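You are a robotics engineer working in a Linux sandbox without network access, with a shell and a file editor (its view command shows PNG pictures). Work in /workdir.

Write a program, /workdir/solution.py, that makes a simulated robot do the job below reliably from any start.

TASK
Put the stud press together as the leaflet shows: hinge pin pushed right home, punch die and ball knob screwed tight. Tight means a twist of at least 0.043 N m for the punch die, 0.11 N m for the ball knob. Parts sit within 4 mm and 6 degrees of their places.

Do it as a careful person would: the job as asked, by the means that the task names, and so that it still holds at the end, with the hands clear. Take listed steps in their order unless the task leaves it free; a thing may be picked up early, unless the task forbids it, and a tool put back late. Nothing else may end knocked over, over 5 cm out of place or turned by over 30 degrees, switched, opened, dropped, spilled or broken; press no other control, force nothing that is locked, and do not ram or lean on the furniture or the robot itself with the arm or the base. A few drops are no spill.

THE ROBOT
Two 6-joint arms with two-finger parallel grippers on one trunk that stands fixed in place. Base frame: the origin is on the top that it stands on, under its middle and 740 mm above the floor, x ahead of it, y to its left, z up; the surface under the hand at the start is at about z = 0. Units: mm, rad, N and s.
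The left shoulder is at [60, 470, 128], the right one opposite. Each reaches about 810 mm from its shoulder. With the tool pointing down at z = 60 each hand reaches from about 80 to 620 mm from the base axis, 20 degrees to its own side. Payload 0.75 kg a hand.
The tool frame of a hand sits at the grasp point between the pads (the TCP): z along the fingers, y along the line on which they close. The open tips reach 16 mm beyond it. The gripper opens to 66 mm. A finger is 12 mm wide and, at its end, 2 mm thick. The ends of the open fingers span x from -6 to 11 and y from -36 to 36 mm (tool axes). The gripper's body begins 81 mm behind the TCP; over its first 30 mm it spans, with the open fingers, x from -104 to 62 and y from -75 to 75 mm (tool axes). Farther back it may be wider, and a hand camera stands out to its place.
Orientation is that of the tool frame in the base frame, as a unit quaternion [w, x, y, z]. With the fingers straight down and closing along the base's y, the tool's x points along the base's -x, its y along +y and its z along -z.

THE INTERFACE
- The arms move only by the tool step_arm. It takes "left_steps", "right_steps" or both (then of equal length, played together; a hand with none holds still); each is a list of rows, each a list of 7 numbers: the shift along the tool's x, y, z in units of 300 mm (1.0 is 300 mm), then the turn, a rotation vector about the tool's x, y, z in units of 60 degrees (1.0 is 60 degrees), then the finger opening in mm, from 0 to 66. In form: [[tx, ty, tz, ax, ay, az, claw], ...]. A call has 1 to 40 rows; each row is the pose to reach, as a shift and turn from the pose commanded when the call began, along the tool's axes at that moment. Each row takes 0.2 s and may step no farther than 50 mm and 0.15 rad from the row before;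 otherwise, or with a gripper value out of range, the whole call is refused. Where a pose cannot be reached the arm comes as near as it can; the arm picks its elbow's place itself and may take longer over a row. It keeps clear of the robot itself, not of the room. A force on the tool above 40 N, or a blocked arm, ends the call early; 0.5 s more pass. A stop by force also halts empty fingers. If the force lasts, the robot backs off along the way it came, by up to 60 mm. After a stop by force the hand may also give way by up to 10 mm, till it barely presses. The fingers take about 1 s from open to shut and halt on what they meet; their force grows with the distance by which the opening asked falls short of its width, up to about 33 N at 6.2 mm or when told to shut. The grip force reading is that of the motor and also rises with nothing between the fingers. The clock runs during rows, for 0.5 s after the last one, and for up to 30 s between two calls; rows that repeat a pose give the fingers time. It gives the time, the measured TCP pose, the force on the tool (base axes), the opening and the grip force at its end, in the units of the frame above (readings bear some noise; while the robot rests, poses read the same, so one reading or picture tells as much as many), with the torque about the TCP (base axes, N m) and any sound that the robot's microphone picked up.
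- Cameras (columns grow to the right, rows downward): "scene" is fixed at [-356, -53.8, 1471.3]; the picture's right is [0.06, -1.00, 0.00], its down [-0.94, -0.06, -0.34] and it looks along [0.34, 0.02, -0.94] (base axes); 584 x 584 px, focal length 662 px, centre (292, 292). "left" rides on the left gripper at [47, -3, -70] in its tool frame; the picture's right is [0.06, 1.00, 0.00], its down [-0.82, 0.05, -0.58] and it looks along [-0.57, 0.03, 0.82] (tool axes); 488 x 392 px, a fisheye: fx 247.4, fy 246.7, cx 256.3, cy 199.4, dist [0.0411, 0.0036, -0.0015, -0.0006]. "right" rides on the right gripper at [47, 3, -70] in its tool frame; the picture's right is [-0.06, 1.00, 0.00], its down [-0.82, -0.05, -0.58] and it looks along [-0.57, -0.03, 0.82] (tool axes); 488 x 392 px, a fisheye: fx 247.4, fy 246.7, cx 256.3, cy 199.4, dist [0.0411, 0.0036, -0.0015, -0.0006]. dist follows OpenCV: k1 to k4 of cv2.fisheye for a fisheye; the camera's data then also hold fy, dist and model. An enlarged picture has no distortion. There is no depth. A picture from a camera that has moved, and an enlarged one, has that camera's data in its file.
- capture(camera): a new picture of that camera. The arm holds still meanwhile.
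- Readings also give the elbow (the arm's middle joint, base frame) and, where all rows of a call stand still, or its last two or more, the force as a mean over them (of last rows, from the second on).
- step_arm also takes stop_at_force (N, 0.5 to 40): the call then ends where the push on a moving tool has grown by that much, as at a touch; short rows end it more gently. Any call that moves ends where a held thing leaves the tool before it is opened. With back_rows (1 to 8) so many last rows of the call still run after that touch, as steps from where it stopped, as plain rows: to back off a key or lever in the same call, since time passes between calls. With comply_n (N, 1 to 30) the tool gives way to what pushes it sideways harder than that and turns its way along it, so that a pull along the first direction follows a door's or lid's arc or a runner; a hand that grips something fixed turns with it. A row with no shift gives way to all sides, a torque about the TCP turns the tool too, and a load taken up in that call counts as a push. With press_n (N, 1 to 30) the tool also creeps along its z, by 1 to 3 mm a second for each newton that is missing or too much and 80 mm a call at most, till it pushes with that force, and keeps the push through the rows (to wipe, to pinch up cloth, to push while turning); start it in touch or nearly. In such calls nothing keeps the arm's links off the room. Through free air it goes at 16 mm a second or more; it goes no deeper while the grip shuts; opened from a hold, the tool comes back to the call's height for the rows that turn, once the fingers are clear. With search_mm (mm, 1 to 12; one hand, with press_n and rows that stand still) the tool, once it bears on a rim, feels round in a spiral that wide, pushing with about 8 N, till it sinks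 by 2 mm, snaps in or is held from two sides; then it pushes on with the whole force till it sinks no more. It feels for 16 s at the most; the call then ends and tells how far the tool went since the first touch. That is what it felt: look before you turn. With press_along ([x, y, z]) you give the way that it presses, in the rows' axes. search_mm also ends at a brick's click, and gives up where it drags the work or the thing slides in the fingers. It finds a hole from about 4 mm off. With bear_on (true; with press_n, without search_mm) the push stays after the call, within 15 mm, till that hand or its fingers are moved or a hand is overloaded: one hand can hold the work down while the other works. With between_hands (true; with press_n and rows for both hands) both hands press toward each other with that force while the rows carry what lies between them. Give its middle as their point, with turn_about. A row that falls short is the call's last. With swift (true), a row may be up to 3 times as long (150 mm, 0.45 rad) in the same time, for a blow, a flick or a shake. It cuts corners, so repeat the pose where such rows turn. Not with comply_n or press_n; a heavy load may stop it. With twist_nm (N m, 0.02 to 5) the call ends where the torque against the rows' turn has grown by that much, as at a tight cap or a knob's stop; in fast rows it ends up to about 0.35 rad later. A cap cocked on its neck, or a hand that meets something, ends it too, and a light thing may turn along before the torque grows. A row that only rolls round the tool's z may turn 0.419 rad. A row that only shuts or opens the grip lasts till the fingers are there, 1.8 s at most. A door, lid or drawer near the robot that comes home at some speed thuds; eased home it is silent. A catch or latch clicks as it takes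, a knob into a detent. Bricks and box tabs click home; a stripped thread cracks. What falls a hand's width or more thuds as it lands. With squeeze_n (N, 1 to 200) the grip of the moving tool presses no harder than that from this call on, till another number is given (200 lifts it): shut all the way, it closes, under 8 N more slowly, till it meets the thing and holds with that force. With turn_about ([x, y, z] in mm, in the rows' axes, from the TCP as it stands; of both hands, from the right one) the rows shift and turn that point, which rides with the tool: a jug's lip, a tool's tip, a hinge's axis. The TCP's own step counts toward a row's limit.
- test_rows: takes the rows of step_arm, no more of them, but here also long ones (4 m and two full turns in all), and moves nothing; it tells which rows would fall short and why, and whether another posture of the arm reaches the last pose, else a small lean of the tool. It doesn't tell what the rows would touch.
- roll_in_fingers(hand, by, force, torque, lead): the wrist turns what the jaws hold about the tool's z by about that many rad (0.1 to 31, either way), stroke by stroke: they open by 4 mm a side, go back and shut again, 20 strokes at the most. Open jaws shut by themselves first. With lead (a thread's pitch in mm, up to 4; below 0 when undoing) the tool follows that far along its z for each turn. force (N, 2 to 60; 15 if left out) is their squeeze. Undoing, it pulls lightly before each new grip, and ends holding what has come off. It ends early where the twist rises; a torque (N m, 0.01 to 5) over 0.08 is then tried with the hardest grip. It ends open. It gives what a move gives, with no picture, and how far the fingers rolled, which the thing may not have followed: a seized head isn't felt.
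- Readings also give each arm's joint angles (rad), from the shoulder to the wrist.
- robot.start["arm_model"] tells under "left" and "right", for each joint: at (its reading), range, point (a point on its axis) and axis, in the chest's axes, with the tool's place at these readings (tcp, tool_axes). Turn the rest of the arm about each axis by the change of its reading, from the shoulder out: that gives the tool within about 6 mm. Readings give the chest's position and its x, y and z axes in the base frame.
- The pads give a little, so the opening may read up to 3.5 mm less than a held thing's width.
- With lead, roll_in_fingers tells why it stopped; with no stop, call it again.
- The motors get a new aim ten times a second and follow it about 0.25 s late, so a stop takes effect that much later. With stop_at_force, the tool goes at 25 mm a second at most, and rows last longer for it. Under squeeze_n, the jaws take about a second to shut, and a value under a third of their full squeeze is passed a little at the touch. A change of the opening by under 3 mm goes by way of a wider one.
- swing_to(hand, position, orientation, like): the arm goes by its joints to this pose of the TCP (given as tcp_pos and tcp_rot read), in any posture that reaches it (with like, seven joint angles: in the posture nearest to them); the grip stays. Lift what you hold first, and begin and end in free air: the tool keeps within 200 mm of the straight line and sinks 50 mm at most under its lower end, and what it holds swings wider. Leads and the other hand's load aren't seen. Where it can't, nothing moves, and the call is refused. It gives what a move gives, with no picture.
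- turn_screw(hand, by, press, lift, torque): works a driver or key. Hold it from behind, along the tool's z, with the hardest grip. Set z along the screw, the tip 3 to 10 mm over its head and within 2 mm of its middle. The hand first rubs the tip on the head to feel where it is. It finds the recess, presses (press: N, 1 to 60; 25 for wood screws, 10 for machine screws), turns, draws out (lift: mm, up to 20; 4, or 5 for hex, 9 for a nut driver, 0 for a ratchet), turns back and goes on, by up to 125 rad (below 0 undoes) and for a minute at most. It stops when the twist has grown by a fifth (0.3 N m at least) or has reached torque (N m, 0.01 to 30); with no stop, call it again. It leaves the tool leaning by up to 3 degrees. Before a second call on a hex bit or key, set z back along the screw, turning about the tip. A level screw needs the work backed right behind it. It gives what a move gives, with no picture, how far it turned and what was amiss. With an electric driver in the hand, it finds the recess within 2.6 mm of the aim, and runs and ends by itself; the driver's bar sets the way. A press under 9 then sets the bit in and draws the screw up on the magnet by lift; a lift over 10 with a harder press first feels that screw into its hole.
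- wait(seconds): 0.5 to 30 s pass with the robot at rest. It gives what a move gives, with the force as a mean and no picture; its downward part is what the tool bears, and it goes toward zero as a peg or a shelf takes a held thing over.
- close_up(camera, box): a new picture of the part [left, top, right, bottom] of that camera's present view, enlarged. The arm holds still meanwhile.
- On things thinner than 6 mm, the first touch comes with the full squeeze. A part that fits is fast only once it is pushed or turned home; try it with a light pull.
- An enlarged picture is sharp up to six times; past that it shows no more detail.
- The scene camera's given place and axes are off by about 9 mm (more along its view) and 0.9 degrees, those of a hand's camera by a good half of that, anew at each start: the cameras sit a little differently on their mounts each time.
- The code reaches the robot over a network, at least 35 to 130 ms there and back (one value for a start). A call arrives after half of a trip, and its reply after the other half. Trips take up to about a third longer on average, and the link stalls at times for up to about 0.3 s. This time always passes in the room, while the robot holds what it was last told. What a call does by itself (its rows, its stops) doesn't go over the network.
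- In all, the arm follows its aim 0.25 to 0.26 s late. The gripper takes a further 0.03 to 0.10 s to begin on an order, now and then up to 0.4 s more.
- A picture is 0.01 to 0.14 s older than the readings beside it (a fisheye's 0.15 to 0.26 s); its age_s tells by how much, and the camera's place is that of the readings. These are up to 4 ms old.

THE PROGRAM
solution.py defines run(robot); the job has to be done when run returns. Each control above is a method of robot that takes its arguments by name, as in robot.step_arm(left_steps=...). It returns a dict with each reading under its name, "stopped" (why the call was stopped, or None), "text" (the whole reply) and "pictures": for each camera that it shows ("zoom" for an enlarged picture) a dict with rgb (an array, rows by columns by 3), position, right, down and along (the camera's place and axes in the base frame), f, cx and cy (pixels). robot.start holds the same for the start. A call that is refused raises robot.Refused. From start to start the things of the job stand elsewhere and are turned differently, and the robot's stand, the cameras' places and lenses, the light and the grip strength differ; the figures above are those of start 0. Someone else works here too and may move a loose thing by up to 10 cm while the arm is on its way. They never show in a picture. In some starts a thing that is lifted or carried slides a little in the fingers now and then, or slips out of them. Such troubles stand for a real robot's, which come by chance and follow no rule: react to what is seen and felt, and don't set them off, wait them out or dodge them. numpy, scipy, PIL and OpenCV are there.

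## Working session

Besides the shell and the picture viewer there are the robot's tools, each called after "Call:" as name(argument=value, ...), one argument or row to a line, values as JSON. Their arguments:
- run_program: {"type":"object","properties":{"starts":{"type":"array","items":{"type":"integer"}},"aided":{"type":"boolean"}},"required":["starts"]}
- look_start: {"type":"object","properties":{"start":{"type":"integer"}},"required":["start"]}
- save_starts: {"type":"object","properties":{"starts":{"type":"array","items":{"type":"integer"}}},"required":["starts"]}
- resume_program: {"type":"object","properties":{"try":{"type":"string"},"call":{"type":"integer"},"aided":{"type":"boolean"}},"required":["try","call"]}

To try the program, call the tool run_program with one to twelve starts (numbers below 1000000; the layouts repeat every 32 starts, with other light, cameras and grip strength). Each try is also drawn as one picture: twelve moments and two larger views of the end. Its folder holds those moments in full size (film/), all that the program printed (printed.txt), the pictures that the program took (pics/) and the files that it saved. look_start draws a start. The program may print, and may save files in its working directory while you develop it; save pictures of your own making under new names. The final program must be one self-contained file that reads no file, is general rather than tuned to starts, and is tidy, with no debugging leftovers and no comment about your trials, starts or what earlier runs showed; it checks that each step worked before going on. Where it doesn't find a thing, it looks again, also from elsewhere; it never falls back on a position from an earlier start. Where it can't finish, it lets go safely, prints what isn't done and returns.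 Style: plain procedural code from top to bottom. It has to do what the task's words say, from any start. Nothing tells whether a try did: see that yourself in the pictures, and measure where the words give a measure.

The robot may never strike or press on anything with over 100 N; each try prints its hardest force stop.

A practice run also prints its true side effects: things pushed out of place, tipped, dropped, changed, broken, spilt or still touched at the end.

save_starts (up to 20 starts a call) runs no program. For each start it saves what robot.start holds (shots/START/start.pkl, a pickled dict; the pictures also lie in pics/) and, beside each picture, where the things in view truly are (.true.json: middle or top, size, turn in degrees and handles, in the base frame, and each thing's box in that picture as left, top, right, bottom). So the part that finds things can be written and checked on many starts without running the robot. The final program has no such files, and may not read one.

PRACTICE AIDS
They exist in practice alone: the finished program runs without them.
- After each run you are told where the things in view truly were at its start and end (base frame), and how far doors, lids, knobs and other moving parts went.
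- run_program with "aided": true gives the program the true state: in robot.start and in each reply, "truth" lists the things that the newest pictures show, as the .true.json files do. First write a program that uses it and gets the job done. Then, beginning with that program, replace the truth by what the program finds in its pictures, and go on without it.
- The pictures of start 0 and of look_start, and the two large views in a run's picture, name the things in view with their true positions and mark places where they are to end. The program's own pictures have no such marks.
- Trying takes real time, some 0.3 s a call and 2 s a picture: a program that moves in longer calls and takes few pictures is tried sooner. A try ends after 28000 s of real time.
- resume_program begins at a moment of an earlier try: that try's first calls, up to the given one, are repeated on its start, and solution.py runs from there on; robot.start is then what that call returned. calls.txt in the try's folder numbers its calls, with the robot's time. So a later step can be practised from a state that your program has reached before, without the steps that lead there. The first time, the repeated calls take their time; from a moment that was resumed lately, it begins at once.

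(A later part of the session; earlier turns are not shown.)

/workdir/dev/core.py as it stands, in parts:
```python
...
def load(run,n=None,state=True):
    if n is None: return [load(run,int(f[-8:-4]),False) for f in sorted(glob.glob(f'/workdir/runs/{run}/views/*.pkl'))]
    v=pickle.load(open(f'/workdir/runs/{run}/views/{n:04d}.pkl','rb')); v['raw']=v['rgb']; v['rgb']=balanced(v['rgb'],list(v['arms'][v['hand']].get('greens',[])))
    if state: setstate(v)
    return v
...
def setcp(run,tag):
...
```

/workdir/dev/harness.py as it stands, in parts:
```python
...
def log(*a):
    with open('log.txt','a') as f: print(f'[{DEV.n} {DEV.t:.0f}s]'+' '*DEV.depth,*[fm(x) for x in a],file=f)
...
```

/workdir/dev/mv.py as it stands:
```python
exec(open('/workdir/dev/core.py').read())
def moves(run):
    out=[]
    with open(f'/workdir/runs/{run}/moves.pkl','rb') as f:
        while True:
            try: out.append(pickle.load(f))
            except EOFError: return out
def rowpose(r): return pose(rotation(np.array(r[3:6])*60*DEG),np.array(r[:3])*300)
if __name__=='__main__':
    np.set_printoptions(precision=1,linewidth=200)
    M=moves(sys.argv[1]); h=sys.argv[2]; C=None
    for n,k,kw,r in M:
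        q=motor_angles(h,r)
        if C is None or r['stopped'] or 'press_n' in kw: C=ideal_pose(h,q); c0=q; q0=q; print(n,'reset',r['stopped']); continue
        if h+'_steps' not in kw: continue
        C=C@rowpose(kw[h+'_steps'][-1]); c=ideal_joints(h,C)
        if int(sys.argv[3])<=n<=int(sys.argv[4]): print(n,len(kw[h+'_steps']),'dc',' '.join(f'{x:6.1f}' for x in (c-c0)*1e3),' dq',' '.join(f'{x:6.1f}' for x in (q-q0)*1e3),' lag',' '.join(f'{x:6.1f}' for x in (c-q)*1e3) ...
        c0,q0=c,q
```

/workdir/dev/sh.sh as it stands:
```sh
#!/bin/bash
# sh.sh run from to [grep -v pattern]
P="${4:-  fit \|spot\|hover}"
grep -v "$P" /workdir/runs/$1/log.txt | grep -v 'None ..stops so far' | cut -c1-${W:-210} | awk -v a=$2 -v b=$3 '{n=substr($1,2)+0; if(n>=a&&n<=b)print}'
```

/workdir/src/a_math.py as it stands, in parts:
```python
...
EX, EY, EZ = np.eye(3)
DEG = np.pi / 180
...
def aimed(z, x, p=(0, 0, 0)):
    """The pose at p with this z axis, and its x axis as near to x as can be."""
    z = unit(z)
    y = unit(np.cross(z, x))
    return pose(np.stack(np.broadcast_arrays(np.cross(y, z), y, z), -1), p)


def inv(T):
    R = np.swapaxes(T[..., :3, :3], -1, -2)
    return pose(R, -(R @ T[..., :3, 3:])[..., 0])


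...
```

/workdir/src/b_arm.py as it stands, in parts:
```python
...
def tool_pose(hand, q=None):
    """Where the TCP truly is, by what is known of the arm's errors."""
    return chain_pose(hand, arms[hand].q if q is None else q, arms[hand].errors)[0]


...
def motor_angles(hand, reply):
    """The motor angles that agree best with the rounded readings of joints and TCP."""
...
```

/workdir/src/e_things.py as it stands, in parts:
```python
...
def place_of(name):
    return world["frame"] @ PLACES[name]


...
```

```bash
cd /workdir && W=170 dev/sh.sh 047_start10 170 345 'spot\|fit frame\|hover' | cut -c1-150 | head -70
```

```text
[172 386s]        fit ram [171, 172] 0.87 moved [-0.2, 0.1, 0.0, 0.1, 0.1, -0.0]
[172 386s]   gauge ram aside 3.7 gap 93.0 tilt 1.7 lag [-0.8  0.6  1.2] fingers 25.8
[172 386s]        fit spring [171, 172] 0.61 moved [0.1, -0.0, -0.0, -0.0, 0.0, -0.0]
[178 394s]  thread_in ram aside 4.3 gap 82.7 tilt 0.1 lag [-1.6  1.8  0.5] fingers 25.8
[180 397s]  >> thread_in left 57.7 4.5 [[226.3, -34.0, 169.7], 50]
[182 397s]        fit ram [181, 182] 0.75 moved [0.3, -0.7, -0.1, -0.1, 0.0, 0.0]
[182 397s]        fit ram [181, 182] 0.75 moved [0.3, -0.7, -0.1, -0.1, 0.0, -0.1]
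[182 397s]   gauge ram aside 0.7 gap 63.3 tilt 0.3 lag [ 0.3 -0.   0.6] fingers 25.8
[188 403s]        fit ram [187, 188] 0.69 moved [1.1, -0.5, 0.1, -0.5, -0.4, 0.0]
[188 403s]        fit ram [187, 188] 0.68 moved [0.6, -0.2, -0.7, 0.0, 0.2, 0.0]
[188 403s]   gauge ram aside 2.4 gap 58.4 tilt 0.2 lag [2.  0.2 4.3] fingers 25.8
[196 411s]        fit ram [195, 196] 0.73 moved [0.1, -0.2, -0.2, 0.1, 0.0, -0.1]
[196 411s]        fit ram [195, 196] 0.73 moved [0.1, -0.4, -0.6, 0.2, 0.1, -0.2]
[196 411s]   gauge ram aside 1.2 gap 58.6 tilt 0.3 lag [ 1.5 -0.   3.8] fingers 25.8
[203 418s]        fit ram [202, 203] 0.76 moved [-0.5, 0.3, 0.6, 0.0, 0.0, 0.0]
[203 418s]   gauge ram aside 5.5 gap 60.8 tilt 1.2 lag [ 0.2 -0.1  2.5] fingers 25.8
[210 424s]        fit ram [209, 210] 0.77 moved [0.6, -0.7, -0.3, -0.3, -0.2, 0.0]
[210 424s]   gauge ram aside 1.7 gap 62.5 tilt 0.6 lag [-0.4  0.9  0.1] fingers 25.8
[224 438s]        fit ram [223, 224] 0.7 moved [0.5, -0.4, -0.9, -0.3, -0.2, -0.0]
[224 438s]        fit ram [223, 224] 0.7 moved [0.5, -0.4, -0.9, -0.3, -0.2, -0.1]
[224 438s]   gauge ram aside 0.7 gap 56.9 tilt 0.3 lag [ 0.7 -0.1  4.8] fingers 25.8
[236 450s]        fit ram [235, 236] 0.73 moved [-0.3, 0.1, 0.5, 0.1, 0.0, -0.0]
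[236 450s]        fit ram [235, 236] 0.72 moved [0.1, -0.6, 0.6, -0.4, -0.3, -0.1]
[236 450s]   gauge ram aside 3.1 gap 57.6 tilt 0.4 lag [ 2.4 -1.1  5.6] fingers 25.8
[243 457s]        fit ram [242, 243] 0.75 moved [0.3, -1.0, -0.3, -0.6, -0.3, 0.1]
[243 457s]   gauge ram aside 2.3 gap 63.1 tilt 1.0 lag [-0.8  0.6 -0.4] fingers 25.8
[257 471s]        fit ram [256, 257] 0.79 moved [-0.1, 0.5, -0.1, 0.2, 0.1, -0.1]
[257 471s]   gauge ram aside 1.5 gap 59.5 tilt 0.3 lag [ 0.3 -1.5  3. ] fingers 25.8
[271 485s]        fit ram [270, 271] 0.77 moved [0.3, 0.4, 0.2, 0.1, 0.1, -0.0]
[271 485s]   gauge ram aside 1.2 gap 58.3 tilt 0.2 lag [ 1.8 -0.4  4.5] fingers 25.8
[285 498s]        fit ram [284, 285] 0.6 moved [-1.5, 1.0, 0.5, 0.5, 0.4, -0.0]
[285 498s]        fit ram [284, 285] 0.59 moved [-1.5, 1.0, 0.5, 0.5, 0.4, -0.0]
[285 498s]   gauge ram aside 6.2 gap 59.6 tilt 1.0 lag [ 1.6 -0.6  3.6] fingers 25.8
[292 504s]        fit ram [291, 292] 0.71 moved [0.8, -0.3, -0.7, -0.1, -0.1, -0.0]
[292 504s]        fit ram [291, 292] 0.7 moved [1.8, -1.4, 0.2, -1.2, -1.1, -0.1]
[292 504s]   gauge ram aside 0.9 gap 60.1 tilt 0.2 lag [0.7 1.4 0.1] fingers 25.8
[306 519s]        fit ram [305, 306] 0.73 moved [0.6, -0.7, 0.4, -0.4, -0.4, -0.0]
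[306 519s]        fit ram [305, 306] 0.72 moved [0.6, -0.7, 0.4, -0.4, -0.4, -0.1]
[306 519s]   gauge ram aside 4.5 gap 59.7 tilt 1.3 lag [ 0.8 -0.7  3.3] fingers 25.8
[313 525s]        fit ram [312, 313] 0.75 moved [-0.8, 0.3, -0.6, 0.5, 0.6, 0.1]
[313 525s]   gauge ram aside 1.9 gap 61.1 tilt 0.6 lag [-1.4  0.7 -0.7] fingers 25.8
[324 538s]  thread_in ram aside 1.1 gap 54.3 tilt 0.5 lag [ 0.3  0.2 -1.1] fingers 25.8
[328 545s]  feed ram aside 0.1 gap -0.9 tilt 0.3 lag [-0.3  0.5  0.9] fingers 25.8
[328 545s]  >> let_go left
[331 550s]  >> locate ram
[336 566s]        fit ram [334, 336] 0.81 moved [0.6, -0.2, 0.4, -0.4, -0.2, 0.0]
[336 566s]   inspect ['ram', True, [[226.7, -33.8, 140.4], 'z', [-0.0, 0.01, 1.0], 'aside 0.6 gap 0.4 tilt 0.5', 'TRUE [224.0, -40.0, 140.0] in frame 
[336 566s] CHECKPOINT ram call 336 real 934 cpu 50
[336 566s] >> locate punch
[340 573s]       fit punch [338, 340] 0.86 moved [0.5, -1.1, -0.5, -0.1, 0.1, 3.1]
[340 573s]  look_closely ['punch', True, [[52.9, 309.3, 14.6], 'z', [-0.0, -0.0, -1.0], '', 'TRUE [52.0, 305.0, 15.0] in frame [-372.8, 96.2, 15.0] ya
[340 573s] >> fit_punch
[340 573s]  choose_grasp ['punch', inf, '']
[340 573s]  >> restage punch
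[340 573s]   >> take left punch
[342 578s]         fit punch [342] 0.87 moved [-0.3, 0.5, 0.2, -0.0, 0.0, 0.2]
```

```bash
cd /workdir && W=200 dev/sh.sh 047_start12 240 345 'spot\|hover\|fit frame' | cut -c1-200 | head -75; echo; W=200 dev/sh.sh 047_start12 520 565 'spot\|hover'
```

```text
[242 538s]  take [13.5, 20.6]
[243 540s]  >> bring left 16
[247 550s]       fit punch [246, 247] 0.42 moved [0.4, 0.5, -5.1, -0.4, 0.1, -0.0]
[247 550s]       fit punch [246, 247] 0.47 moved [0.4, 0.5, -5.3, 0.1, -0.6, -0.1]
[247 550s]  gauge punch aside 0.0 gap 20.1 tilt 0.7 lag [-0.3  0.5 -1. ] fingers 13.5
[250 557s]       fit ram [250] 0.95 moved [0.2, -0.5, -0.3, 0.1, 0.1, 0.1]
[253 560s]       fit ram [253] 0.83 moved [0.3, 0.3, -2.2, -0.1, 0.2, -0.1]
[253 560s]  ram_lift -2.19
[256 564s]  >> screw_home right 200 0.06 0
[257 566s]   roll ['right', -2.52, 'q5', -2.58, 'T', 0.08, 'gap', 39.9, 0.1, 'tcp', [1.2, 0.9, 192.0]]
[259 570s]      > step_arm {'twist_nm': 0.06} stopped in row 4 (right hand): the torque grew by the amount asked; the commanded pose is now the measured one []
[259 570s]   roll ['right', 5.2, 'q5', -2.18, 'T', 0.09, 'gap', 26.1, 21.0, 'tcp', [1.5, 0.8, 192.5]]
[262 573s]   roll ['right', -0.41, 'q5', -2.59, 'T', 0.09, 'gap', 39.9, 0.1, 'tcp', [1.6, 1.3, 192.5]]
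[266 589s]   roll ['right', 5.2, 'q5', 2.6, 'T', -0.08, 'gap', 26.1, 21.4, 'tcp', [0.2, -0.4, 191.7]]
[269 594s]   roll ['right', -5.2, 'q5', -2.59, 'T', 0.02, 'gap', 39.9, 0.0, 'tcp', [-2.3, -1.1, 182.7]]
[273 604s]      > step_arm {'twist_nm': 0.06} stopped in row 12 (right hand): the torque grew by the amount asked; the commanded pose is now the measured one []
[273 604s]   roll ['right', 5.2, 'q5', -0.99, 'T', 0.14, 'gap', 25.7, 21.1, 'tcp', [1.8, -0.1, 195.8]]
[276 608s]   roll ['right', -1.61, 'q5', -2.59, 'T', 0.08, 'gap', 39.9, 0.0, 'tcp', [1.7, -0.4, 195.7]]
[280 613s]      > step_arm {'twist_nm': 0.06} stopped in row 4 (right hand): the torque grew by the amount asked; the commanded pose is now the measured one []
[280 613s]   roll ['right', 5.2, 'q5', -2.2, 'T', 0.16, 'gap', 26.1, 21.2, 'tcp', [0.6, -0.7, 192.2]]
[283 617s]  >> let_go left
[286 622s]  >> locate punch
[291 638s]        fit punch [289, 291] 0.74 moved [0.3, -0.4, -1.5, -0.1, 0.2, 0.1]
[291 638s]   inspect ['punch', True, [[217.4, 4.5, 83.6], 'z', [-0.0, -0.0, -1.0], 'aside 0.5 gap 1.5 tilt 0.2', 'TRUE [217.0, 4.0, 83.0] in frame [0.5, -0.4, 83.0] yaw -127.0 tilt 0']]
[291 638s]  !!! SETBACK the punch does not sit right whole>fit_punch>confirm>_sb
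[291 638s] >> clear_hands
[296 647s] search_frame [False, '', '', '']
[298 650s] search_frame [False, '', '', '']
[300 652s] search_frame [True, 0.77, [186.1, 41.7], -49.76]
[300 652s] >> locate punch
[304 661s]       fit punch [302, 304] 0.82 moved [0.0, -0.2, -1.5, -0.0, -0.3, 0.1]
[304 661s]  inspect ['punch', True, [[217.2, 4.8, 83.7], 'z', [0.01, -0.0, -1.0], 'aside 0.2 gap 1.5 tilt 0.3', 'TRUE [217.0, 4.0, 83.0] in frame [0.5, -0.4, 83.0] yaw -127.0 tilt 0']]
[304 661s] >> fit_punch
[304 661s]  choose_grasp ['punch', 3.57, [0.0, 29, 'tool z', [-0.5, -0.9, -0.2]]]
[304 661s]  >> take left punch
[306 664s]        fit punch [306] 0.64 moved [1.4, -0.3, -0.5, -0.1, 0.0, 0.2]
[309 669s]  take [13.9, 20.7]
[311 672s]       fit ram [311] 0.96 moved [-0.2, 0.8, -0.6, -0.0, 0.1, 0.2]
[317 679s]  >> screw_home right 200 0.06 0
[318 681s]   roll ['right', -2.69, 'q5', -2.59, 'T', 0.05, 'gap', 39.9, 0.1, 'tcp', [-1.5, -1.1, 191.5]]
[321 694s]   roll ['right', 5.2, 'q5', 2.59, 'T', -0.07, 'gap', 26.1, 21.0, 'tcp', [-0.5, 0.2, 193.2]]
[324 700s]   roll ['right', -5.18, 'q5', -2.59, 'T', 0.01, 'gap', 39.9, 0.2, 'tcp', [-1.4, 1.7, 198.5]]
[328 713s]   roll ['right', 5.2, 'q5', 2.6, 'T', -0.09, 'gap', 26.1, 20.4, 'tcp', [0.8, -0.4, 189.7]]
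[331 719s]   roll ['right', -5.2, 'q5', -2.59, 'T', 0.06, 'gap', 40.3, 0.0, 'tcp', [2.6, -0.3, 190.0]]
[335 736s]   roll ['right', 5.2, 'q5', 2.6, 'T', -0.23, 'gap', 26.1, 20.7, 'tcp', [-0.8, 0.8, 194.8]]
[338 742s]   roll ['right', -5.2, 'q5', -2.59, 'T', 0.06, 'gap', 39.9, 0.0, 'tcp', [-1.7, 1.5, 199.5]]
[342 760s]   roll ['right', 5.2, 'q5', 2.61, 'T', -0.2, 'gap', 26.1, 21.0, 'tcp', [0.4, -1.4, 190.1]]
[345 766s]   roll ['right', -5.21, 'q5', -2.59, 'T', 0.03, 'gap', 40.3, 0.0, 'tcp', [1.5, -3.4, 188.6]]

[520 1200s]  TRIAL C [33.0, 19.1, 5.2] pin aside 3.5 gap 5.2 tilt 1.8 lag [-3.1 -2.7 -2.4] fingers 14.9
[524 1213s]  FINAL C pin aside 3.0 gap 17.0 tilt 1.5 lag [-2.7 -2.5 -1.9] fingers 14.9
[525 1220s]  FINAL F pin aside 3.0 gap 2.5 tilt 1.7 lag [-5.  -7.3 -2.1] fingers 14.9
[529 1226s]  press_on pin aside 2.0 gap 0.4 tilt 0.3 lag [ -3.2 -13.5  -2.1] fingers 14.9
[529 1226s]  >> let_go left
[532 1232s]  >> locate lever
[537 1250s]        fit frame [535] 0.84 moved [-1.0, -0.7, -0.6, -0.0, 0.1, -0.1]
[537 1250s]        fit frame [537] 0.83 moved [-0.0, -1.8, -0.4, 0.0, 0.0, -0.0]
[537 1250s]        fit lever [535, 537] 0.9 moved [-0.1, -0.1, 1.0, 0.3, 0.2, -1.5]
[537 1250s]   inspect ['lever', True, [[241.1, -27.4, 227.0], 'z', [-0.78, -0.63, -0.0], 'aside 0.1 gap 1.0 tilt 1.6', 'TRUE [241.0, -29.0, 229.0] in frame [41.1, -3.9, 229.0] yaw 39.0 tilt 61']]
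[537 1250s] CHECKPOINT lever call 537 real 2147 cpu 82
[537 1250s] >> locate pin
[542 1268s]       fit frame [540] 0.69 moved [-0.8, 0.9, 0.5, 0.1, 0.0, -0.3]
[542 1268s]       fit frame [542] 0.64 moved [0.9, -1.5, 2.2, 0.2, -0.2, -0.0]
[542 1268s]       fit pin [540, 542] 0.61 moved [2.6, -1.2, -2.0, 0.2, -0.4, 0.8]
[542 1268s]  inspect ['pin', True, [[189.0, 48.7, 196.6], 'z', [0.75, 0.66, 0.01], 'aside 3.2 gap 1.2 tilt 1.0', 'TRUE [186.0, 48.0, 199.0] in frame [-53.1, 5.1, 199.0] yaw 131.0 tilt 90']]
[542 1268s] >> fit_pin
[542 1268s]  !!! SETBACK the pin is not home whole>fit_pin>_sb
[542 1268s] >> clear_hands
[547 1280s] search_frame [False, '', '', '']
[549 1283s] search_frame [True, 0.71, [186.1, 41.5], -50.26]
[549 1283s] >> locate pin
[553 1295s]       fit frame [551] 0.71 moved [0.2, 1.1, 0.3, 0.2, 0.0, 0.2]
[553 1295s]       fit frame [553] 0.76 moved [-0.2, -0.7, 1.1, 0.1, -0.0, 0.2]
[553 1295s]       fit pin [551, 553] 0.58 moved [-0.9, 1.6, 1.1, -1.4, 0.6, -2.8]
[553 1295s]  inspect ['pin', True, [[186.7, 49.8, 198.8], 'z', [0.8, 0.6, -0.02], 'aside 2.2 gap 0.3 tilt 3.1', 'TRUE [186.0, 48.0, 199.0] in frame [-53.1, 5.1, 199.0] yaw 131.0 tilt 90']]
[553 1295s] CHECKPOINT pin call 553 real 2194 cpu 85
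[553 1295s] >> locate knob
[553 1295s]  >> seek right ['knob'] [-17.5, -188.3, 0.0]
[560 1314s]   still_there ['die tray', True]
[560 1314s]   still_there ['lever tray', True]
[560 1314s]        fit knob [556, 558] 0.96 moved [0.6, 0.0, 0.0, 0.0, -0.0, -0.0]
[564 1322s]        fit knob [562, 564] 0.75 moved [-0.2, 0.9, -0.0, -0.0, 0.0, 0.0]
[564 1322s]   find_hole None
[564 1322s]   find_hole None
[564 1322s]   look_closely ['knob', True, [[-17.2, -187.5, 15.0], 'z', [0.0, -0.0, 1.0], '', 'TRUE [-15.0, -192.0, 16.0] in frame [-3.8, -304.0, 16.0] yaw 115.0 tilt 0']]
[565 1327s] >> fit_knob
[565 1327s]  choose_grasp ['knob', 13.3, [0.0, 50, 'tool z', [-0.0, 0.0, -1.0]]]
[565 1327s]  >> take right knob
```

```bash
cd /workdir && grep -h -A3 "gauge lever" runs/047_start*/log.txt runs/046_start*/log.txt | grep "roll\|slot_lever lever" | cut -c1-150
```

```text
[405 883s]   roll ['right', -0.13, 'q5', 0.26, 'T', 0.09, 'gap', 18.6, 33.5, 'tcp', [44.2, -4.4, 234.7]]
[406 886s]  slot_lever lever aside 1.4 gap 3.1 tilt 1.9 lag [-0.2 -0.9 -1.9] fingers 18.2
[524 965s]   roll ['right', -0.13, 'q5', 0.32, 'T', 0.46, 'gap', 18.6, 32.7, 'tcp', [41.7, -5.8, 242.3]]
[525 966s]   roll ['right', 0.13, 'q5', 0.42, 'T', -0.06, 'gap', 18.4, 33.6, 'tcp', [40.8, -5.5, 241.3]]
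[528 969s]   roll ['right', -0.13, 'q5', 0.34, 'T', 0.65, 'gap', 18.8, 33.3, 'tcp', [48.2, -6.9, 237.6]]
[529 972s]  slot_lever lever aside 6.4 gap 12.2 tilt 1.6 lag [-5.  -2.8 -8.9] fingers 19.6
[634 1163s]   roll ['right', -0.13, 'q5', 0.5, 'T', 0.14, 'gap', 18.4, 32.9, 'tcp', [41.4, -5.7, 236.8]]
[635 1166s]  slot_lever lever aside 1.2 gap 2.4 tilt 2.0 lag [-0.2 -0.9 -1.4] fingers 18.4
[439 922s]   roll ['right', -0.13, 'q5', -2.99, 'T', 0.14, 'gap', 18.9, 22.9, 'tcp', [40.8, -4.9, 235.8]]
[440 925s]  slot_lever lever aside 0.4 gap 1.7 tilt 2.3 lag [ 0.2  0.3 -1.2] fingers 18.9
[391 859s]   roll ['right', -0.13, 'q5', 0.25, 'T', 0.04, 'gap', 18.8, 20.9, 'tcp', [40.6, -6.3, 235.6]]
[392 861s]  slot_lever lever aside 1.3 gap 2.6 tilt 1.9 lag [ 0.4 -1.1 -1.5] fingers 18.8
[313 636s]   roll ['right', -0.13, 'q5', 0.25, 'T', 0.13, 'gap', 18.5, 33.0, 'tcp', [42.5, -5.0, 234.1]]
[314 639s]  slot_lever lever aside 1.6 gap 1.1 tilt 2.7 lag [-0.  -1.3 -1.2] fingers 18.5
[425 912s]   roll ['right', -0.13, 'q5', 0.32, 'T', 0.57, 'gap', 18.7, 32.8, 'tcp', [41.3, -5.6, 239.3]]
[426 914s]   roll ['right', 0.13, 'q5', 0.4, 'T', -0.15, 'gap', 18.7, 33.2, 'tcp', [40.1, -5.7, 236.9]]
[434 922s]   roll ['right', -0.12, 'q5', 0.31, 'T', 0.14, 'gap', 18.7, 33.1, 'tcp', [48.1, -7.5, 238.9]]
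[435 923s]   roll ['right', 0.12, 'q5', 0.41, 'T', -0.16, 'gap', 18.7, 32.8, 'tcp', [48.6, -7.6, 239.6]]
[441 928s]   roll ['right', -0.12, 'q5', 0.33, 'T', 0.08, 'gap', 18.7, 32.9, 'tcp', [53.9, -7.9, 235.1]]
[442 931s]  slot_lever lever aside 1.1 gap 3.1 tilt 2.5 lag [-0.1 -0.6 -2.7] fingers 18.7
[325 696s]   roll ['right', -0.13, 'q5', 0.19, 'T', 0.1, 'gap', 18.7, 27.2, 'tcp', [40.5, -7.7, 235.2]]
[326 698s]  slot_lever lever aside 0.7 gap 0.6 tilt 2.5 lag [-0.2 -0.4 -0.4] fingers 18.5
[345 808s]   roll ['right', -0.12, 'q5', 0.33, 'T', 0.08, 'gap', 18.4, 24.8, 'tcp', [49.3, -6.8, 240.2]]
[346 811s]  slot_lever lever aside 1.4 gap 0.0 tilt 2.0 lag [ 1.4 -0.6  1.1] fingers 18.4
[536 1366s]   roll ['right', -0.13, 'q5', 0.23, 'T', 0.01, 'gap', 18.5, 32.7, 'tcp', [44.8, -5.5, 234.7]]
[537 1369s]  slot_lever lever aside 0.2 gap 0.9 tilt 2.0 lag [-0.2 -0.   0.1] fingers 18.5
[482 1026s]   roll <list>
[483 1029s]  slot_lever lever aside 1.1 gap 0.6 tilt 2.4 lag [-1.  -0.2 -0.3] fingers 18.6
[365 796s]   roll <list>
[366 799s]  slot_lever lever aside 1.3 gap 2.4 tilt 2.3 lag [-0.5 -0.9 -1.8] fingers 18.5
```

```bash
cd /workdir && for s in 4 8 12 11 1; do echo "== $s"; n=$(grep ">> fit_knob" runs/047_start$s/log.txt | head -1 | sed 's/^\[\([0-9]*\).*/\1/'); W=190 dev/sh.sh 047_start$s $n $((n+150)) 'spot\|locate\|seek\|still_there\|search_frame\|clear_hands\|find_hole' | awk '/bring/{p=1} p{print} /SETBACK/{exit} /inspect/{exit}' | cut -c1-175 | tail -32; done
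```

```text
== 4
[517 1203s]  >> bring right 40
[519 1211s]  >> thread_in right 11.3 8 [[294.2, -159.7, 265.6], 42]
[521 1211s]        fit lever [520] 0.73 moved [2.0, -0.5, 0.9, -0.0, 0.0, 0.0]
[521 1211s]        fit lever [521] 0.79 moved [1.3, -1.1, 1.1, 0.1, 0.2, 0.0]
[521 1211s]        fit knob [520, 521] 0.76 moved [-2.1, 1.0, -1.7, 0.0, -0.0, -0.0]
[521 1211s]   gauge knob aside 2.7 gap 38.9 tilt 0.6 lag [-1.9  1.3  0.3] fingers 29.1
[523 1214s]   hover knob aside 0.3 gap 15.3 tilt 0.4 lag [0.3 0.  0. ] fingers 29.1
[525 1214s]        fit lever [524] 0.76 moved [2.1, -0.6, 0.8, -0.0, 0.0, 0.0]
[525 1214s]        fit lever [525] 0.69 moved [0.7, -0.6, 0.9, 0.1, 0.2, 0.0]
[525 1214s]        fit knob [524, 525] 0.73 moved [0.2, -0.5, -0.5, -0.0, -0.0, 0.0]
[525 1214s]        fit knob [524, 525] 0.74 moved [0.2, -0.5, -0.5, -0.0, 0.0, 0.0]
[525 1214s]   gauge knob aside 0.8 gap 15.5 tilt 0.4 lag [0.3 0.  0. ] fingers 29.1
[525 1214s]   hover knob aside 0.8 gap 15.5 tilt 0.4 lag [0.3 0.  0. ] fingers 29.1
[526 1216s]  thread_in knob aside 0.7 gap 6.4 tilt 0.5 lag [-2.5 -0.3 -2.1] fingers 29.1
[527 1218s]  >> screw_home right 16 0.15 1.25
[528 1220s]      > step_arm {} stopped in row 11 (right hand): the held thing left the tool; the commanded pose is now the measured one []
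[528 1220s]   roll ['right', -4.88, 'q5', 0.1, 'T', -0.04, 'gap', 0.0, 20.8, 'tcp', [150.0, -2.1, 275.5]]
[528 1220s]   !!! SETBACK there is nothing to turn between the fingers whole>fit_knob>screw_home>_sb
== 8
[730 1889s]  >> bring right 40
[732 1895s]  >> thread_in right 11.3 8 [[296.3, -137.5, 265.6], 42]
[734 1895s]        fit lever [733] 0.69 moved [1.8, -0.6, 0.6, -0.1, 0.0, -0.1]
[734 1895s]        fit lever [734] 0.59 moved [0.9, -3.2, 1.3, 0.2, 0.1, -0.2]
[734 1895s]        fit knob [733, 734] 0.78 moved [-0.6, 2.5, 0.6, -0.0, -0.0, 0.0]
[734 1895s]   gauge knob aside 1.0 gap 38.6 tilt 0.2 lag [-0.7  0.7  0.5] fingers 30.1
[736 1897s]   hover knob aside 0.2 gap 14.5 tilt 0.1 lag [ 0.8 -0.1  0.3] fingers 30.1
[737 1899s]  thread_in knob aside 0.6 gap 7.4 tilt 0.4 lag [-3.4 -0.1 -2.5] fingers 30.1
[738 1900s]  >> screw_home right 16 0.15 1.25
[739 1903s]      > step_arm {} stopped in row 11 (right hand): the held thing left the tool; the commanded pose is now the measured one []
[739 1903s]   roll ['right', -2.57, 'q5', -2.25, 'T', -0.08, 'gap', 0.0, 26.2, 'tcp', [156.7, -1.7, 268.5]]
[739 1903s]   !!! SETBACK there is nothing to turn between the fingers whole>fit_knob>screw_home>_sb
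== 12
[599 1377s]        fit lever [598] 0.52 moved [-0.1, 0.8, -0.5, -0.1, -0.1, -0.1]
[599 1377s]        fit lever [599] 0.71 moved [0.6, -3.3, 1.6, 0.2, 0.1, -0.2]
[599 1377s]        fit knob [598, 599] 0.64 moved [-0.7, -0.4, 0.0, 0.0, -0.0, -0.0]
[599 1377s]        fit knob [598, 599] 0.64 moved [-0.7, -0.4, -0.0, 0.0, 0.0, -0.0]
[599 1377s]   gauge knob aside 0.3 gap 12.3 tilt 0.6 lag [3.1 0.6 2.4] fingers 29.7
[603 1382s]   hover knob aside 0.7 gap 15.3 tilt 0.1 lag [ 0.3  0.  -0.5] fingers 29.7
[607 1386s]   hover knob aside 0.6 gap 14.5 tilt 0.4 lag [-0.4 -0.   0.3] fingers 29.7
[611 1389s]        fit lever [610] 0.55 moved [0.5, 1.3, -0.4, -0.0, -0.1, -0.0]
[611 1389s]        fit lever [611] 0.74 moved [0.2, -2.8, 1.4, 0.2, 0.1, -0.2]
[611 1389s]        fit knob [610, 611] 0.7 moved [0.1, -0.1, 0.2, 0.0, -0.0, -0.0]
[611 1389s]        fit knob [610, 611] 0.7 moved [0.1, -0.1, 0.2, 0.0, -0.0, -0.0]
[611 1389s]   gauge knob aside 1.5 gap 12.5 tilt 0.8 lag [3.4 0.9 2.1] fingers 29.7
[615 1394s]   hover knob aside 0.3 gap 15.3 tilt 0.5 lag [-0.2 -0.2 -0.3] fingers 29.4
[615 1394s]   hover knob aside 0.3 gap 15.3 tilt 0.5 lag [-0.2 -0.2 -0.3] fingers 29.4
[619 1398s]        fit lever [618] 0.53 moved [1.4, 1.4, 0.0, 0.0, 0.0, 0.1]
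[619 1398s]        fit lever [619] 0.73 moved [0.6, -2.2, 1.2, 0.1, 0.1, -0.2]
[619 1398s]        fit knob [618, 619] 0.73 moved [-0.1, -0.0, -0.1, 0.0, 0.0, -0.0]
[619 1398s]        fit knob [618, 619] 0.72 moved [-0.1, -0.0, -0.1, 0.0, -0.0, -0.0]
[619 1398s]   gauge knob aside 2.9 gap 12.1 tilt 0.7 lag [3.2 0.8 2.6] fingers 29.4
[624 1404s]   hover knob aside 1.0 gap 14.1 tilt 0.4 lag [-0.6 -0.1  0.9] fingers 29.4
[626 1404s]        fit lever [625] 0.82 moved [1.2, 0.6, 0.4, 0.0, 0.0, 0.1]
[626 1404s]        fit lever [626] 0.72 moved [0.2, -2.1, 1.2, 0.2, 0.2, -0.1]
[626 1404s]        fit knob [625, 626] 0.7 moved [-0.3, 0.7, 0.1, 0.0, -0.0, 0.0]
[626 1404s]        fit knob [625, 626] 0.72 moved [-0.3, 0.7, 0.1, 0.0, 0.0, -0.0]
[626 1404s]   gauge knob aside 0.7 gap 13.5 tilt 0.4 lag [-0.6 -0.1  0.9] fingers 29.4
[628 1407s]   hover knob aside 0.5 gap 15.3 tilt 0.4 lag [-0.1  0.5 -0.1] fingers 29.4
[629 1408s]   hover knob aside 1.4 gap 15.2 tilt 0.3 lag [-0.5  0.3  0.7] fingers 29.4
[630 1410s]  thread_in knob aside 0.2 gap 7.1 tilt 0.5 lag [-2.9  0.1 -2.6] fingers 29.4
[631 1411s]  >> screw_home right 16 0.15 1.25
[632 1414s]      > step_arm {} stopped in row 11 (right hand): the held thing left the tool; the commanded pose is now the measured one []
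[632 1414s]   roll ['right', -2.64, 'q5', -2.15, 'T', -0.11, 'gap', 0.0, 16.3, 'tcp', [156.2, 0.8, 265.9]]
[632 1414s]   !!! SETBACK there is nothing to turn between the fingers whole>fit_knob>screw_home>_sb
== 11
[536 1180s]        fit lever [536] 0.7 moved [1.4, -2.2, 1.0, 0.2, 0.1, 0.0]
[536 1180s]        fit knob [535, 536] 0.65 moved [-2.6, 1.1, 1.4, -0.0, -0.0, -0.0]
[536 1180s]        fit knob [535, 536] 0.65 moved [-2.6, 1.1, 1.5, -0.0, -0.0, -0.0]
[536 1180s]   gauge knob aside 3.0 gap 39.5 tilt 0.2 lag [-0.6 -0.3 -0.8] fingers 29.4
[539 1184s]   hover knob aside 0.6 gap 14.9 tilt 0.4 lag [ 0.  -0.7 -0.1] fingers 29.4
[541 1184s]        fit lever [540] 0.59 moved [2.6, -0.8, 1.4, -0.0, 0.1, 0.0]
[541 1184s]        fit lever [541] 0.65 moved [1.2, -1.5, 0.4, 0.2, 0.1, -0.1]
[541 1184s]        fit knob [540, 541] 0.69 moved [-0.2, 1.5, -0.6, -0.0, 0.0, -0.0]
[541 1184s]        fit knob [540, 541] 0.69 moved [-0.2, 1.5, -0.5, -0.0, -0.0, 0.0]
[541 1184s]   gauge knob aside 1.4 gap 13.5 tilt 0.4 lag [ 0.  -0.7 -0.1] fingers 29.4
[542 1185s]   hover knob aside 0.6 gap 14.8 tilt 0.1 lag [ 0.7  0.3 -0.4] fingers 29.4
[543 1187s]  thread_in knob aside 1.3 gap 6.0 tilt 0.5 lag [-2.3 -1.3 -1.3] fingers 29.4
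[544 1188s]  >> screw_home right 16 0.15 1.25
[545 1191s]   roll ['right', -2.61, 'q5', -2.59, 'T', 0.33, 'gap', 28.2, 13.3, 'tcp', [152.4, 1.2, 266.0]]
[546 1200s]   roll ['right', 5.2, 'q5', 2.58, 'T', -0.13, 'gap', 27.6, 13.6, 'tcp', [151.0, 0.2, 265.0]]
[549 1206s]   roll ['right', -5.17, 'q5', -2.59, 'T', 0.11, 'gap', 45.6, 0.1, 'tcp', [150.1, 0.6, 263.5]]
[552 1216s]   roll ['right', 5.2, 'q5', 2.61, 'T', -0.16, 'gap', 29.8, 12.1, 'tcp', [155.6, 1.5, 270.0]]
[555 1222s]   roll ['right', -5.2, 'q5', -2.58, 'T', 0.08, 'gap', 45.6, 0.0, 'tcp', [155.1, 1.4, 272.7]]
[559 1234s]   roll ['right', 5.2, 'q5', 2.58, 'T', -0.11, 'gap', 29.1, 13.1, 'tcp', [153.0, 2.3, 266.4]]
[562 1240s]   roll ['right', -5.18, 'q5', -2.59, 'T', 0.05, 'gap', 45.9, 0.0, 'tcp', [152.6, 2.3, 264.3]]
[566 1252s]   roll ['right', 5.2, 'q5', 2.61, 'T', -0.16, 'gap', 28.8, 12.7, 'tcp', [152.3, 1.5, 267.8]]
[569 1258s]   roll ['right', -5.21, 'q5', -2.6, 'T', 0.11, 'gap', 45.9, 0.2, 'tcp', [151.9, 1.6, 268.5]]
[573 1269s]   roll ['right', 5.2, 'q5', 2.59, 'T', -0.11, 'gap', 28.8, 12.3, 'tcp', [152.5, 4.3, 268.0]]
[576 1276s]   roll ['right', -5.19, 'q5', -2.6, 'T', 0.08, 'gap', 45.9, 0.1, 'tcp', [152.4, 7.0, 267.7]]
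[579 1286s]   roll ['right', 5.2, 'q5', 2.58, 'T', -0.11, 'gap', 28.2, 12.9, 'tcp', [151.4, 0.1, 266.4]]
[582 1292s]   roll ['right', -5.17, 'q5', -2.59, 'T', 0.08, 'gap', 46.2, 0.0, 'tcp', [151.6, -1.2, 266.8]]
[586 1305s]   roll ['right', 5.2, 'q5', 2.59, 'T', -0.1, 'gap', 28.8, 12.1, 'tcp', [149.4, 1.9, 264.8]]
[589 1310s]   roll ['right', -5.19, 'q5', -2.59, 'T', 0.11, 'gap', 45.6, 0.1, 'tcp', [149.0, 1.9, 264.0]]
[593 1322s]      > step_arm {'twist_nm': 0.15} stopped in row 24 (right hand): the torque grew by the amount asked; the commanded pose is now the measured one []
[593 1322s]   roll ['right', 5.2, 'q5', 0.89, 'T', 0.16, 'gap', 24.8, 12.5, 'tcp', [145.2, 0.1, 275.3]]
[596 1327s]   roll ['right', -3.49, 'q5', -2.59, 'T', 0.13, 'gap', 45.6, 0.1, 'tcp', [150.7, 1.8, 273.8]]
[599 1331s]   !!! SETBACK there is nothing to turn between the fingers whole>fit_knob>screw_home>_sb
== 1
[647 1434s]        fit lever [646] 0.89 moved [-1.5, -1.4, 0.3, 0.1, -0.0, -0.1]
[647 1434s]        fit lever [647] 0.69 moved [0.6, -2.7, 3.2, 0.3, 0.2, -0.1]
[647 1434s]        fit knob [646, 647] 0.74 moved [-0.8, -0.1, -0.1, 0.0, 0.0, 0.0]
[647 1434s]        fit knob [646, 647] 0.74 moved [-0.8, -0.1, -0.1, 0.0, 0.0, 0.0]
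[647 1434s]   gauge knob aside 0.9 gap 14.6 tilt 0.1 lag [-0.2  0.3 -0.2] fingers 30.1
[648 1436s]   hover knob aside 0.7 gap 15.1 tilt 0.3 lag [ 0.3 -0.1 -0.5] fingers 30.1
[649 1438s]  thread_in knob aside 0.7 gap 7.0 tilt 0.6 lag [-2.9  0.4 -2.4] fingers 30.1
[650 1439s]  >> screw_home right 16 0.15 1.25
[651 1442s]   roll ['right', -2.55, 'q5', -2.6, 'T', 0.12, 'gap', 30.1, 17.1, 'tcp', [157.3, -4.1, 271.5]]
[652 1453s]   roll ['right', 5.2, 'q5', 2.59, 'T', -0.18, 'gap', 29.8, 15.3, 'tcp', [155.3, -4.1, 270.4]]
[655 1459s]   roll ['right', -5.17, 'q5', -2.59, 'T', 0.06, 'gap', 45.8, 0.1, 'tcp', [155.6, -5.1, 269.7]]
[659 1473s]   roll ['right', 5.2, 'q5', 2.62, 'T', -0.14, 'gap', 29.1, 16.0, 'tcp', [154.0, -1.9, 269.8]]
[662 1479s]   roll ['right', -5.23, 'q5', -2.58, 'T', 0.07, 'gap', 46.1, 0.0, 'tcp', [154.5, 0.3, 269.3]]
[666 1492s]   roll ['right', 5.2, 'q5', 2.61, 'T', -0.13, 'gap', 28.5, 15.1, 'tcp', [152.7, -5.6, 268.9]]
[669 1498s]   roll ['right', -5.2, 'q5', -2.59, 'T', 0.13, 'gap', 46.4, 0.1, 'tcp', [152.2, -6.8, 268.6]]
[673 1512s]   roll ['right', 5.2, 'q5', 2.59, 'T', -0.13, 'gap', 29.1, 14.3, 'tcp', [152.4, -2.9, 269.9]]
[676 1518s]   roll ['right', -5.19, 'q5', -2.59, 'T', 0.09, 'gap', 46.1, 0.1, 'tcp', [152.0, -1.4, 272.1]]
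[680 1530s]   roll ['right', 5.2, 'q5', 2.58, 'T', -0.14, 'gap', 29.1, 15.9, 'tcp', [149.7, -5.6, 268.7]]
[683 1536s]   roll ['right', -5.18, 'q5', -2.59, 'T', 0.09, 'gap', 46.1, 0.1, 'tcp', [149.2, -7.6, 268.3]]
[687 1547s]   roll ['right', 5.2, 'q5', 2.6, 'T', -0.11, 'gap', 29.4, 16.4, 'tcp', [150.8, -1.8, 268.9]]
[690 1553s]   roll ['right', -5.19, 'q5', -2.59, 'T', 0.08, 'gap', 45.4, 0.2, 'tcp', [150.6, -0.4, 269.7]]
[694 1567s]   roll ['right', 5.2, 'q5', 2.61, 'T', -0.19, 'gap', 29.1, 13.7, 'tcp', [148.6, -6.0, 267.0]]
[697 1572s]   roll ['right', -5.2, 'q5', -2.59, 'T', 0.08, 'gap', 46.1, 0.0, 'tcp', [148.7, -7.9, 266.2]]
[700 1584s]      > step_arm {'twist_nm': 0.15} stopped in row 31 (right hand): the torque grew by the amount asked; the commanded pose is now the measured one []
[700 1584s]   roll ['right', 5.2, 'q5', 1.85, 'T', 0.16, 'gap', 28.5, 14.8, 'tcp', [147.0, -2.1, 268.8]]
[703 1589s]   roll ['right', -4.44, 'q5', -2.6, 'T', 0.05, 'gap', 45.4, 0.2, 'tcp', [147.0, -2.2, 268.6]]
[707 1594s]      > step_arm {'twist_nm': 0.15} stopped in row 3 (right hand): the torque grew by the amount asked; the commanded pose is now the measured one []
[707 1594s]   roll ['right', 5.2, 'q5', -2.35, 'T', 0.19, 'gap', 29.8, 16.3, 'tcp', [148.6, -5.4, 269.5]]
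[715 1608s]        fit lever [713] 0.23 moved [-7.7, -5.9, 1.1, -0.2, 0.2, 0.4]
[715 1608s]        fit lever [715] 0.65 moved [-0.3, -1.9, 1.7, -0.0, 0.0, -0.1]
[715 1608s]        fit knob [713, 715] 0.83 moved [0.1, -1.4, 1.4, -0.0, -0.0, -0.0]
[715 1608s]   inspect ['knob', True, [[324.5, -144.2, 266.0], 'z', [0.56, -0.67, 0.48], 'aside 1.0 gap 1.7 tilt 0.0', 'TRUE [329.0, -139.0, 266.0] in frame [148.7, -2.0, 266.0
```

```bash
cd /workdir && cat > /tmp/k.py <<'E'
exec(open('/workdir/dev/mv.py').read().split("if __name__")[0])
for run,a,b in (('047_start4',525,528),('047_start8',736,739),('047_start12',629,632),('047_start11',542,552),('047_start1',648,652)):
    d=setcp(run,'pin'); print(run); P=place_of('knob'); B=aimed(P[:3,2],EZ,P[:3,3])
    for n,k,kw,r in moves(run):
        if a<=n<=b and k=='step_arm':
            q=motor_angles('right',r); T=tool_pose('right',q); X=inv(B)@T
            print(n,len(kw['right_steps']),{x:y for x,y in kw.items() if 'steps' not in x},'t',r['t'],'tcp(up,side,axial)',X[:3,3].round(1),'toolz',(X[:2,2]/DEG).round(1),'q5 %.2f'%q[5],'gap',r['right_finger_gap'],r['right_finger_force'],'F',(np.array(r['right_contact_force'])@B[:3,:3]).round(1),'T',(np.array(r['right_torque'])@B[:3,:3]).round(2))
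    v=sorted(glob.glob(f'runs/{run}/views/*.pkl')); v=[x for x in v if int(x[-8:-4])<=a+1][-1]; w=pickle.load(open(v,'rb')); print('  grip',w['arms']['right']['grip'][:3,3].round(1),(w['arms']['right']['grip'][:2,2]/DEG).round(1))
E
python3 /tmp/k.py; grep -h "show_hole" runs/047_start*/log.txt | cut -c1-60 | tr '\n' ' '
```

```text
047_start4
526 7 {} t 1216.4 tcp(up,side,axial) [ 1.2 -1.9 10.9] toolz [ 0.7 -2.5] q5 2.28 gap 29.1 26.9 F [ 0.  -5.8  4.5] T [ 0.29 -0.02 -0.13]
527 3 {'squeeze_n': 16} t 1217.6 tcp(up,side,axial) [ 1.9 -1.7 10.5] toolz [ 0.8 -2.4] q5 2.28 gap 29.2 16.4 F [-1.6  1.   1. ] T [-0.21 -0.04 -0.01]
528 20 {} t 1220.3 tcp(up,side,axial) [8.  2.1 7.9] toolz [ 0.6 -1.8] q5 0.10 gap 0.0 20.8 F [-0.1  0.2  1.1] T [0.06 0.1  0.04]
  grip [-1.3 -0.8  4.6] [2.  0.6]
047_start8
736 2 {} t 1897.1 tcp(up,side,axial) [-0.9  1.2 18.6] toolz [0.1 1.4] q5 -0.02 gap 30.1 33.4 F [-1.9  7.6 -1.7] T [-0.08  0.09  0.02]
737 6 {} t 1898.9 tcp(up,side,axial) [-0.5  1.2 11.6] toolz [0.3 1. ] q5 -0.02 gap 30.1 33.7 F [ 0.9 -7.3  4.4] T [ 0.21 -0.04 -0.06]
738 3 {'squeeze_n': 16} t 1900.1 tcp(up,side,axial) [-0.6  1.8 11.2] toolz [0.3 0.7] q5 -0.03 gap 30.2 17.0 F [ 0.8 -7.2  4.7] T [ 0.13  0.12 -0.09]
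739 11 {} t 1902.9 tcp(up,side,axial) [-1.4  1.7 10.4] toolz [0.  0.7] q5 -2.25 gap 0.0 26.2 F [-0.6 -1.1 -0.8] T [-0.12 -0.09  0.08]
  grip [-0.3 -0.6  2.4] [1.4 0. ]
047_start12
629 2 {} t 1407.9 tcp(up,side,axial) [-2.5  1.  17.2] toolz [0.7 2. ] q5 0.05 gap 29.4 21.4 F [ 2.  -1.4  1.3] T [ 0.07 -0.1   0.02]
630 6 {} t 1409.7 tcp(up,side,axial) [-0.8  1.   9.1] toolz [0.7 1.3] q5 0.05 gap 29.4 20.5 F [ 0.5 -8.5  5.1] T [ 0.22  0.18 -0.11]
631 3 {'squeeze_n': 16} t 1411.0 tcp(up,side,axial) [-0.9  0.8  9. ] toolz [0.8 1.2] q5 0.04 gap 29.4 21.2 F [ 1.  -8.6  5.6] T [ 0.16  0.17 -0.13]
632 11 {} t 1413.8 tcp(up,side,axial) [-3.4 -0.8  8.7] toolz [0.6 0.5] q5 -2.15 gap 0.0 16.3 F [-1.3 -2.3  0.1] T [-0.12 -0.03  0.11]
  grip [-0.6  0.7  1.4] [1.9 0.5]
047_start11
542 2 {} t 1185.3 tcp(up,side,axial) [-1.4 -0.3 20.4] toolz [2.5 1.8] q5 0.02 gap 29.4 23.3 F [-0.8 -6.  -1.4] T [-0.09 -0.1   0.07]
543 6 {} t 1187.1 tcp(up,side,axial) [-1.8 -2.1 11.5] toolz [2.3 1.4] q5 0.01 gap 29.4 23.1 F [ 2.3 -2.1  3.2] T [ 0.12  0.04 -0.11]
544 3 {'squeeze_n': 16} t 1188.3 tcp(up,side,axial) [-2.1 -2.4 11.4] toolz [2.3 1.3] q5 0.01 gap 29.8 14.7 F [ 3.4 -1.5  2.8] T [ 0.1  -0.01 -0.13]
545 11 {} t 1191.0 tcp(up,side,axial) [-1.5 -1.2  5.4] toolz [2.5 2. ] q5 -2.59 gap 28.2 13.3 F [ 2.5 -3.7  1. ] T [ 0.04  0.01 -0.32]
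546 35 {'twist_nm': 0.15} t 1199.8 tcp(up,side,axial) [-1.6 -0.2  3.6] toolz [2.7 2.4] q5 2.58 gap 27.6 13.6 F [ 0.7  0.4 -0.3] T [0.06 0.03 0.14]
547 2 {} t 1200.8 tcp(up,side,axial) [-1.6 -0.4  3.6] toolz [2.8 2.3] q5 2.57 gap 27.6 13.5 F [1.7 2.4 1.6] T [-0.    0.09 -0.08]
548 3 {} t 1202.3 tcp(up,side,axial) [-2.2 -1.5  3.2] toolz [2.7 2.1] q5 2.57 gap 45.6 0.2 F [ 1.  -2.   1.8] T [ 0.08  0.03 -0.06]
549 13 {} t 1205.6 tcp(up,side,axial) [-2.5 -0.6  2.2] toolz [2.9 2.4] q5 -2.59 gap 45.6 0.1 F [0.8 2.5 0.3] T [-0.04 -0.04 -0.12]
550 2 {} t 1206.6 tcp(up,side,axial) [-2.1 -2.1 11.1] toolz [2.4 1.1] q5 -2.59 gap 45.6 0.0 F [-4.6 -0.6 -1.8] T [ 0.07 -0.11  0.11]
551 3 {'squeeze_n': 16} t 1208.8 tcp(up,side,axial) [-2.5 -2.2 11.8] toolz [2.1 1. ] q5 -2.59 gap 30.4 13.7 F [-0.1 -0.7 -0.5] T [ 0.08 -0.11  0.12]
552 35 {'twist_nm': 0.15} t 1216.4 tcp(up,side,axial) [ 0.5 -1.5 10.2] toolz [1.9 1.1] q5 2.61 gap 29.8 12.1 F [ 1.4  1.1 -3.6] T [-0.14 -0.04  0.15]
  grip [1.6 1.3 4.3] [2.2 2.1]
047_start1
648 2 {} t 1436.2 tcp(up,side,axial) [ 1.   3.  21.1] toolz [-1.8 -5.5] q5 -0.04 gap 30.1 32.7 F [-3.5  2.2 -1.6] T [ 0.03 -0.11  0.08]
649 6 {} t 1438.0 tcp(up,side,axial) [ 0.9  3.3 13. ] toolz [-1.7 -5.9] q5 -0.05 gap 30.1 32.6 F [ 1.1 -7.5  5.6] T [ 0.18  0.02 -0.08]
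650 3 {'squeeze_n': 16} t 1439.2 tcp(up,side,axial) [ 0.9  4.1 12.5] toolz [-1.3 -6. ] q5 -0.05 gap 30.1 17.5 F [-1.2 -0.6  1.7] T [-0.08 -0.06 -0.05]
651 11 {} t 1442.0 tcp(up,side,axial) [ 1.   4.1 12.4] toolz [-1.5 -6.1] q5 -2.60 gap 30.1 17.1 F [ 0.3 -2.9  2.6] T [ 0.08 -0.1  -0.11]
652 35 {'twist_nm': 0.15} t 1453.2 tcp(up,side,axial) [ 1.   4.1 10.1] toolz [-1.7 -5.9] q5 2.59 gap 29.8 15.3 F [-1.6 -1.2  1.3] T [-0.09  0.17  0.16]
  grip [-3.   0.4  5.9] [-5.5 -0.5]
[637 1419s]  show_hole 5.56 [765 1460s]  show_hole 2.2 [817 1560s]  show_hole 2.37 [979 1775s]  show_hole 3.33 [532 1172s]  show_hole 3.04 [574 1349s]  show_hole 1.93 [515 1142s]  show_hole 2.64 [667 1334s]  show_hole 0.94 [820 1535s]  show_hole 59.01 [650 1413s]  show_hole 2.72 [734 1536s]  show_hole 2.65 [787 1646s]  show_hole 2.89 [854 1755s]  show_hole 7.8 [517 1203s]  show_hole 2.08 [730 1889s]  show_hole 1.36 
```

```bash
cd /workdir && cat > /tmp/k.py <<'E'
import re,glob
for f in sorted(glob.glob('runs/047_start*/log.txt')):
    out=[];q=None;on=False
    for l in open(f):
        if 'screw_home' in l and '>>' in l: on='200' in l; out.append('|') if on else 0
        m=re.search(r"roll \['right', (-?[\d.]+), 'q5', (-?[\d.]+), 'T', (-?[\d.]+), 'gap', ([\d.]+), ([\d.]+)",l)
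        if m and on:
            a,q5,T=map(float,m.groups()[:3])
            if a==5.2: out.append(f'{q5-q:.1f}({T:+.2f})')
            q=q5
        if 'inspect' in l and "'punch'" in l and on: out.append(re.search(r'gap [-\d.]+',l).group(0)+' z'+re.search(r'in frame \[.*?, .*?, ([\d.]+)',l).group(1)); on=False
    print(f[5:16],' '.join(out))
E
python3 /tmp/k.py
```

```text
047_start1/ | 5.2(-0.11) 5.2(-0.08) 5.2(-0.12) 5.2(-0.18) 1.5(+0.19) 1.9(+0.21) gap -0.3 z85.0
047_start10 | 5.2(-0.07) 5.2(-0.09) 5.2(-0.07) 4.5(+0.18) 2.0(+0.15) 5.2(-0.14) 4.9(+0.14) 5.2(-0.13) 1.1(+0.15) 0.1(+0.19) gap -0.1 z85.0
047_start11 | 5.2(-0.12) 5.2(-0.12) 5.2(-0.16) 5.2(-0.25) 0.5(+0.23) gap -0.2 z85.0
047_start12 | 0.4(+0.09) 5.2(-0.08) 1.6(+0.14) 0.4(+0.16) gap 1.5 z83.0 | 5.2(-0.07) 5.2(-0.09) 5.2(-0.23) 5.2(-0.20) 0.2(+0.18) gap -0.2 z85.0
047_start13 
047_start15 | 5.2(-0.11) 5.2(-0.12) 5.2(-0.07) 5.2(-0.24) 0.6(+0.16) gap -0.4 z85.0
047_start2/ | 5.2(-0.09) 5.2(-0.09) 5.2(-0.08) 5.2(-0.20) 2.5(+0.16) 0.1(+0.20) gap -0.0 z85.0
047_start4/ | 5.2(-0.12) 5.2(-0.12) 5.2(-0.13) 5.2(-0.15) 0.4(+0.16) gap -0.3 z85.0
047_start6/ | 5.2(-0.12) 5.2(-0.11) 5.2(-0.13) 5.2(-0.17) 5.2(-0.21) 5.2(-0.21) gap -0.3 z85.0
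047_start7/ 
047_start8/ | 5.2(-0.11) 5.2(-0.11) 5.2(-0.12) 5.2(-0.21) 0.7(+0.03) gap -0.2 z85.0
047_start9/ 
```

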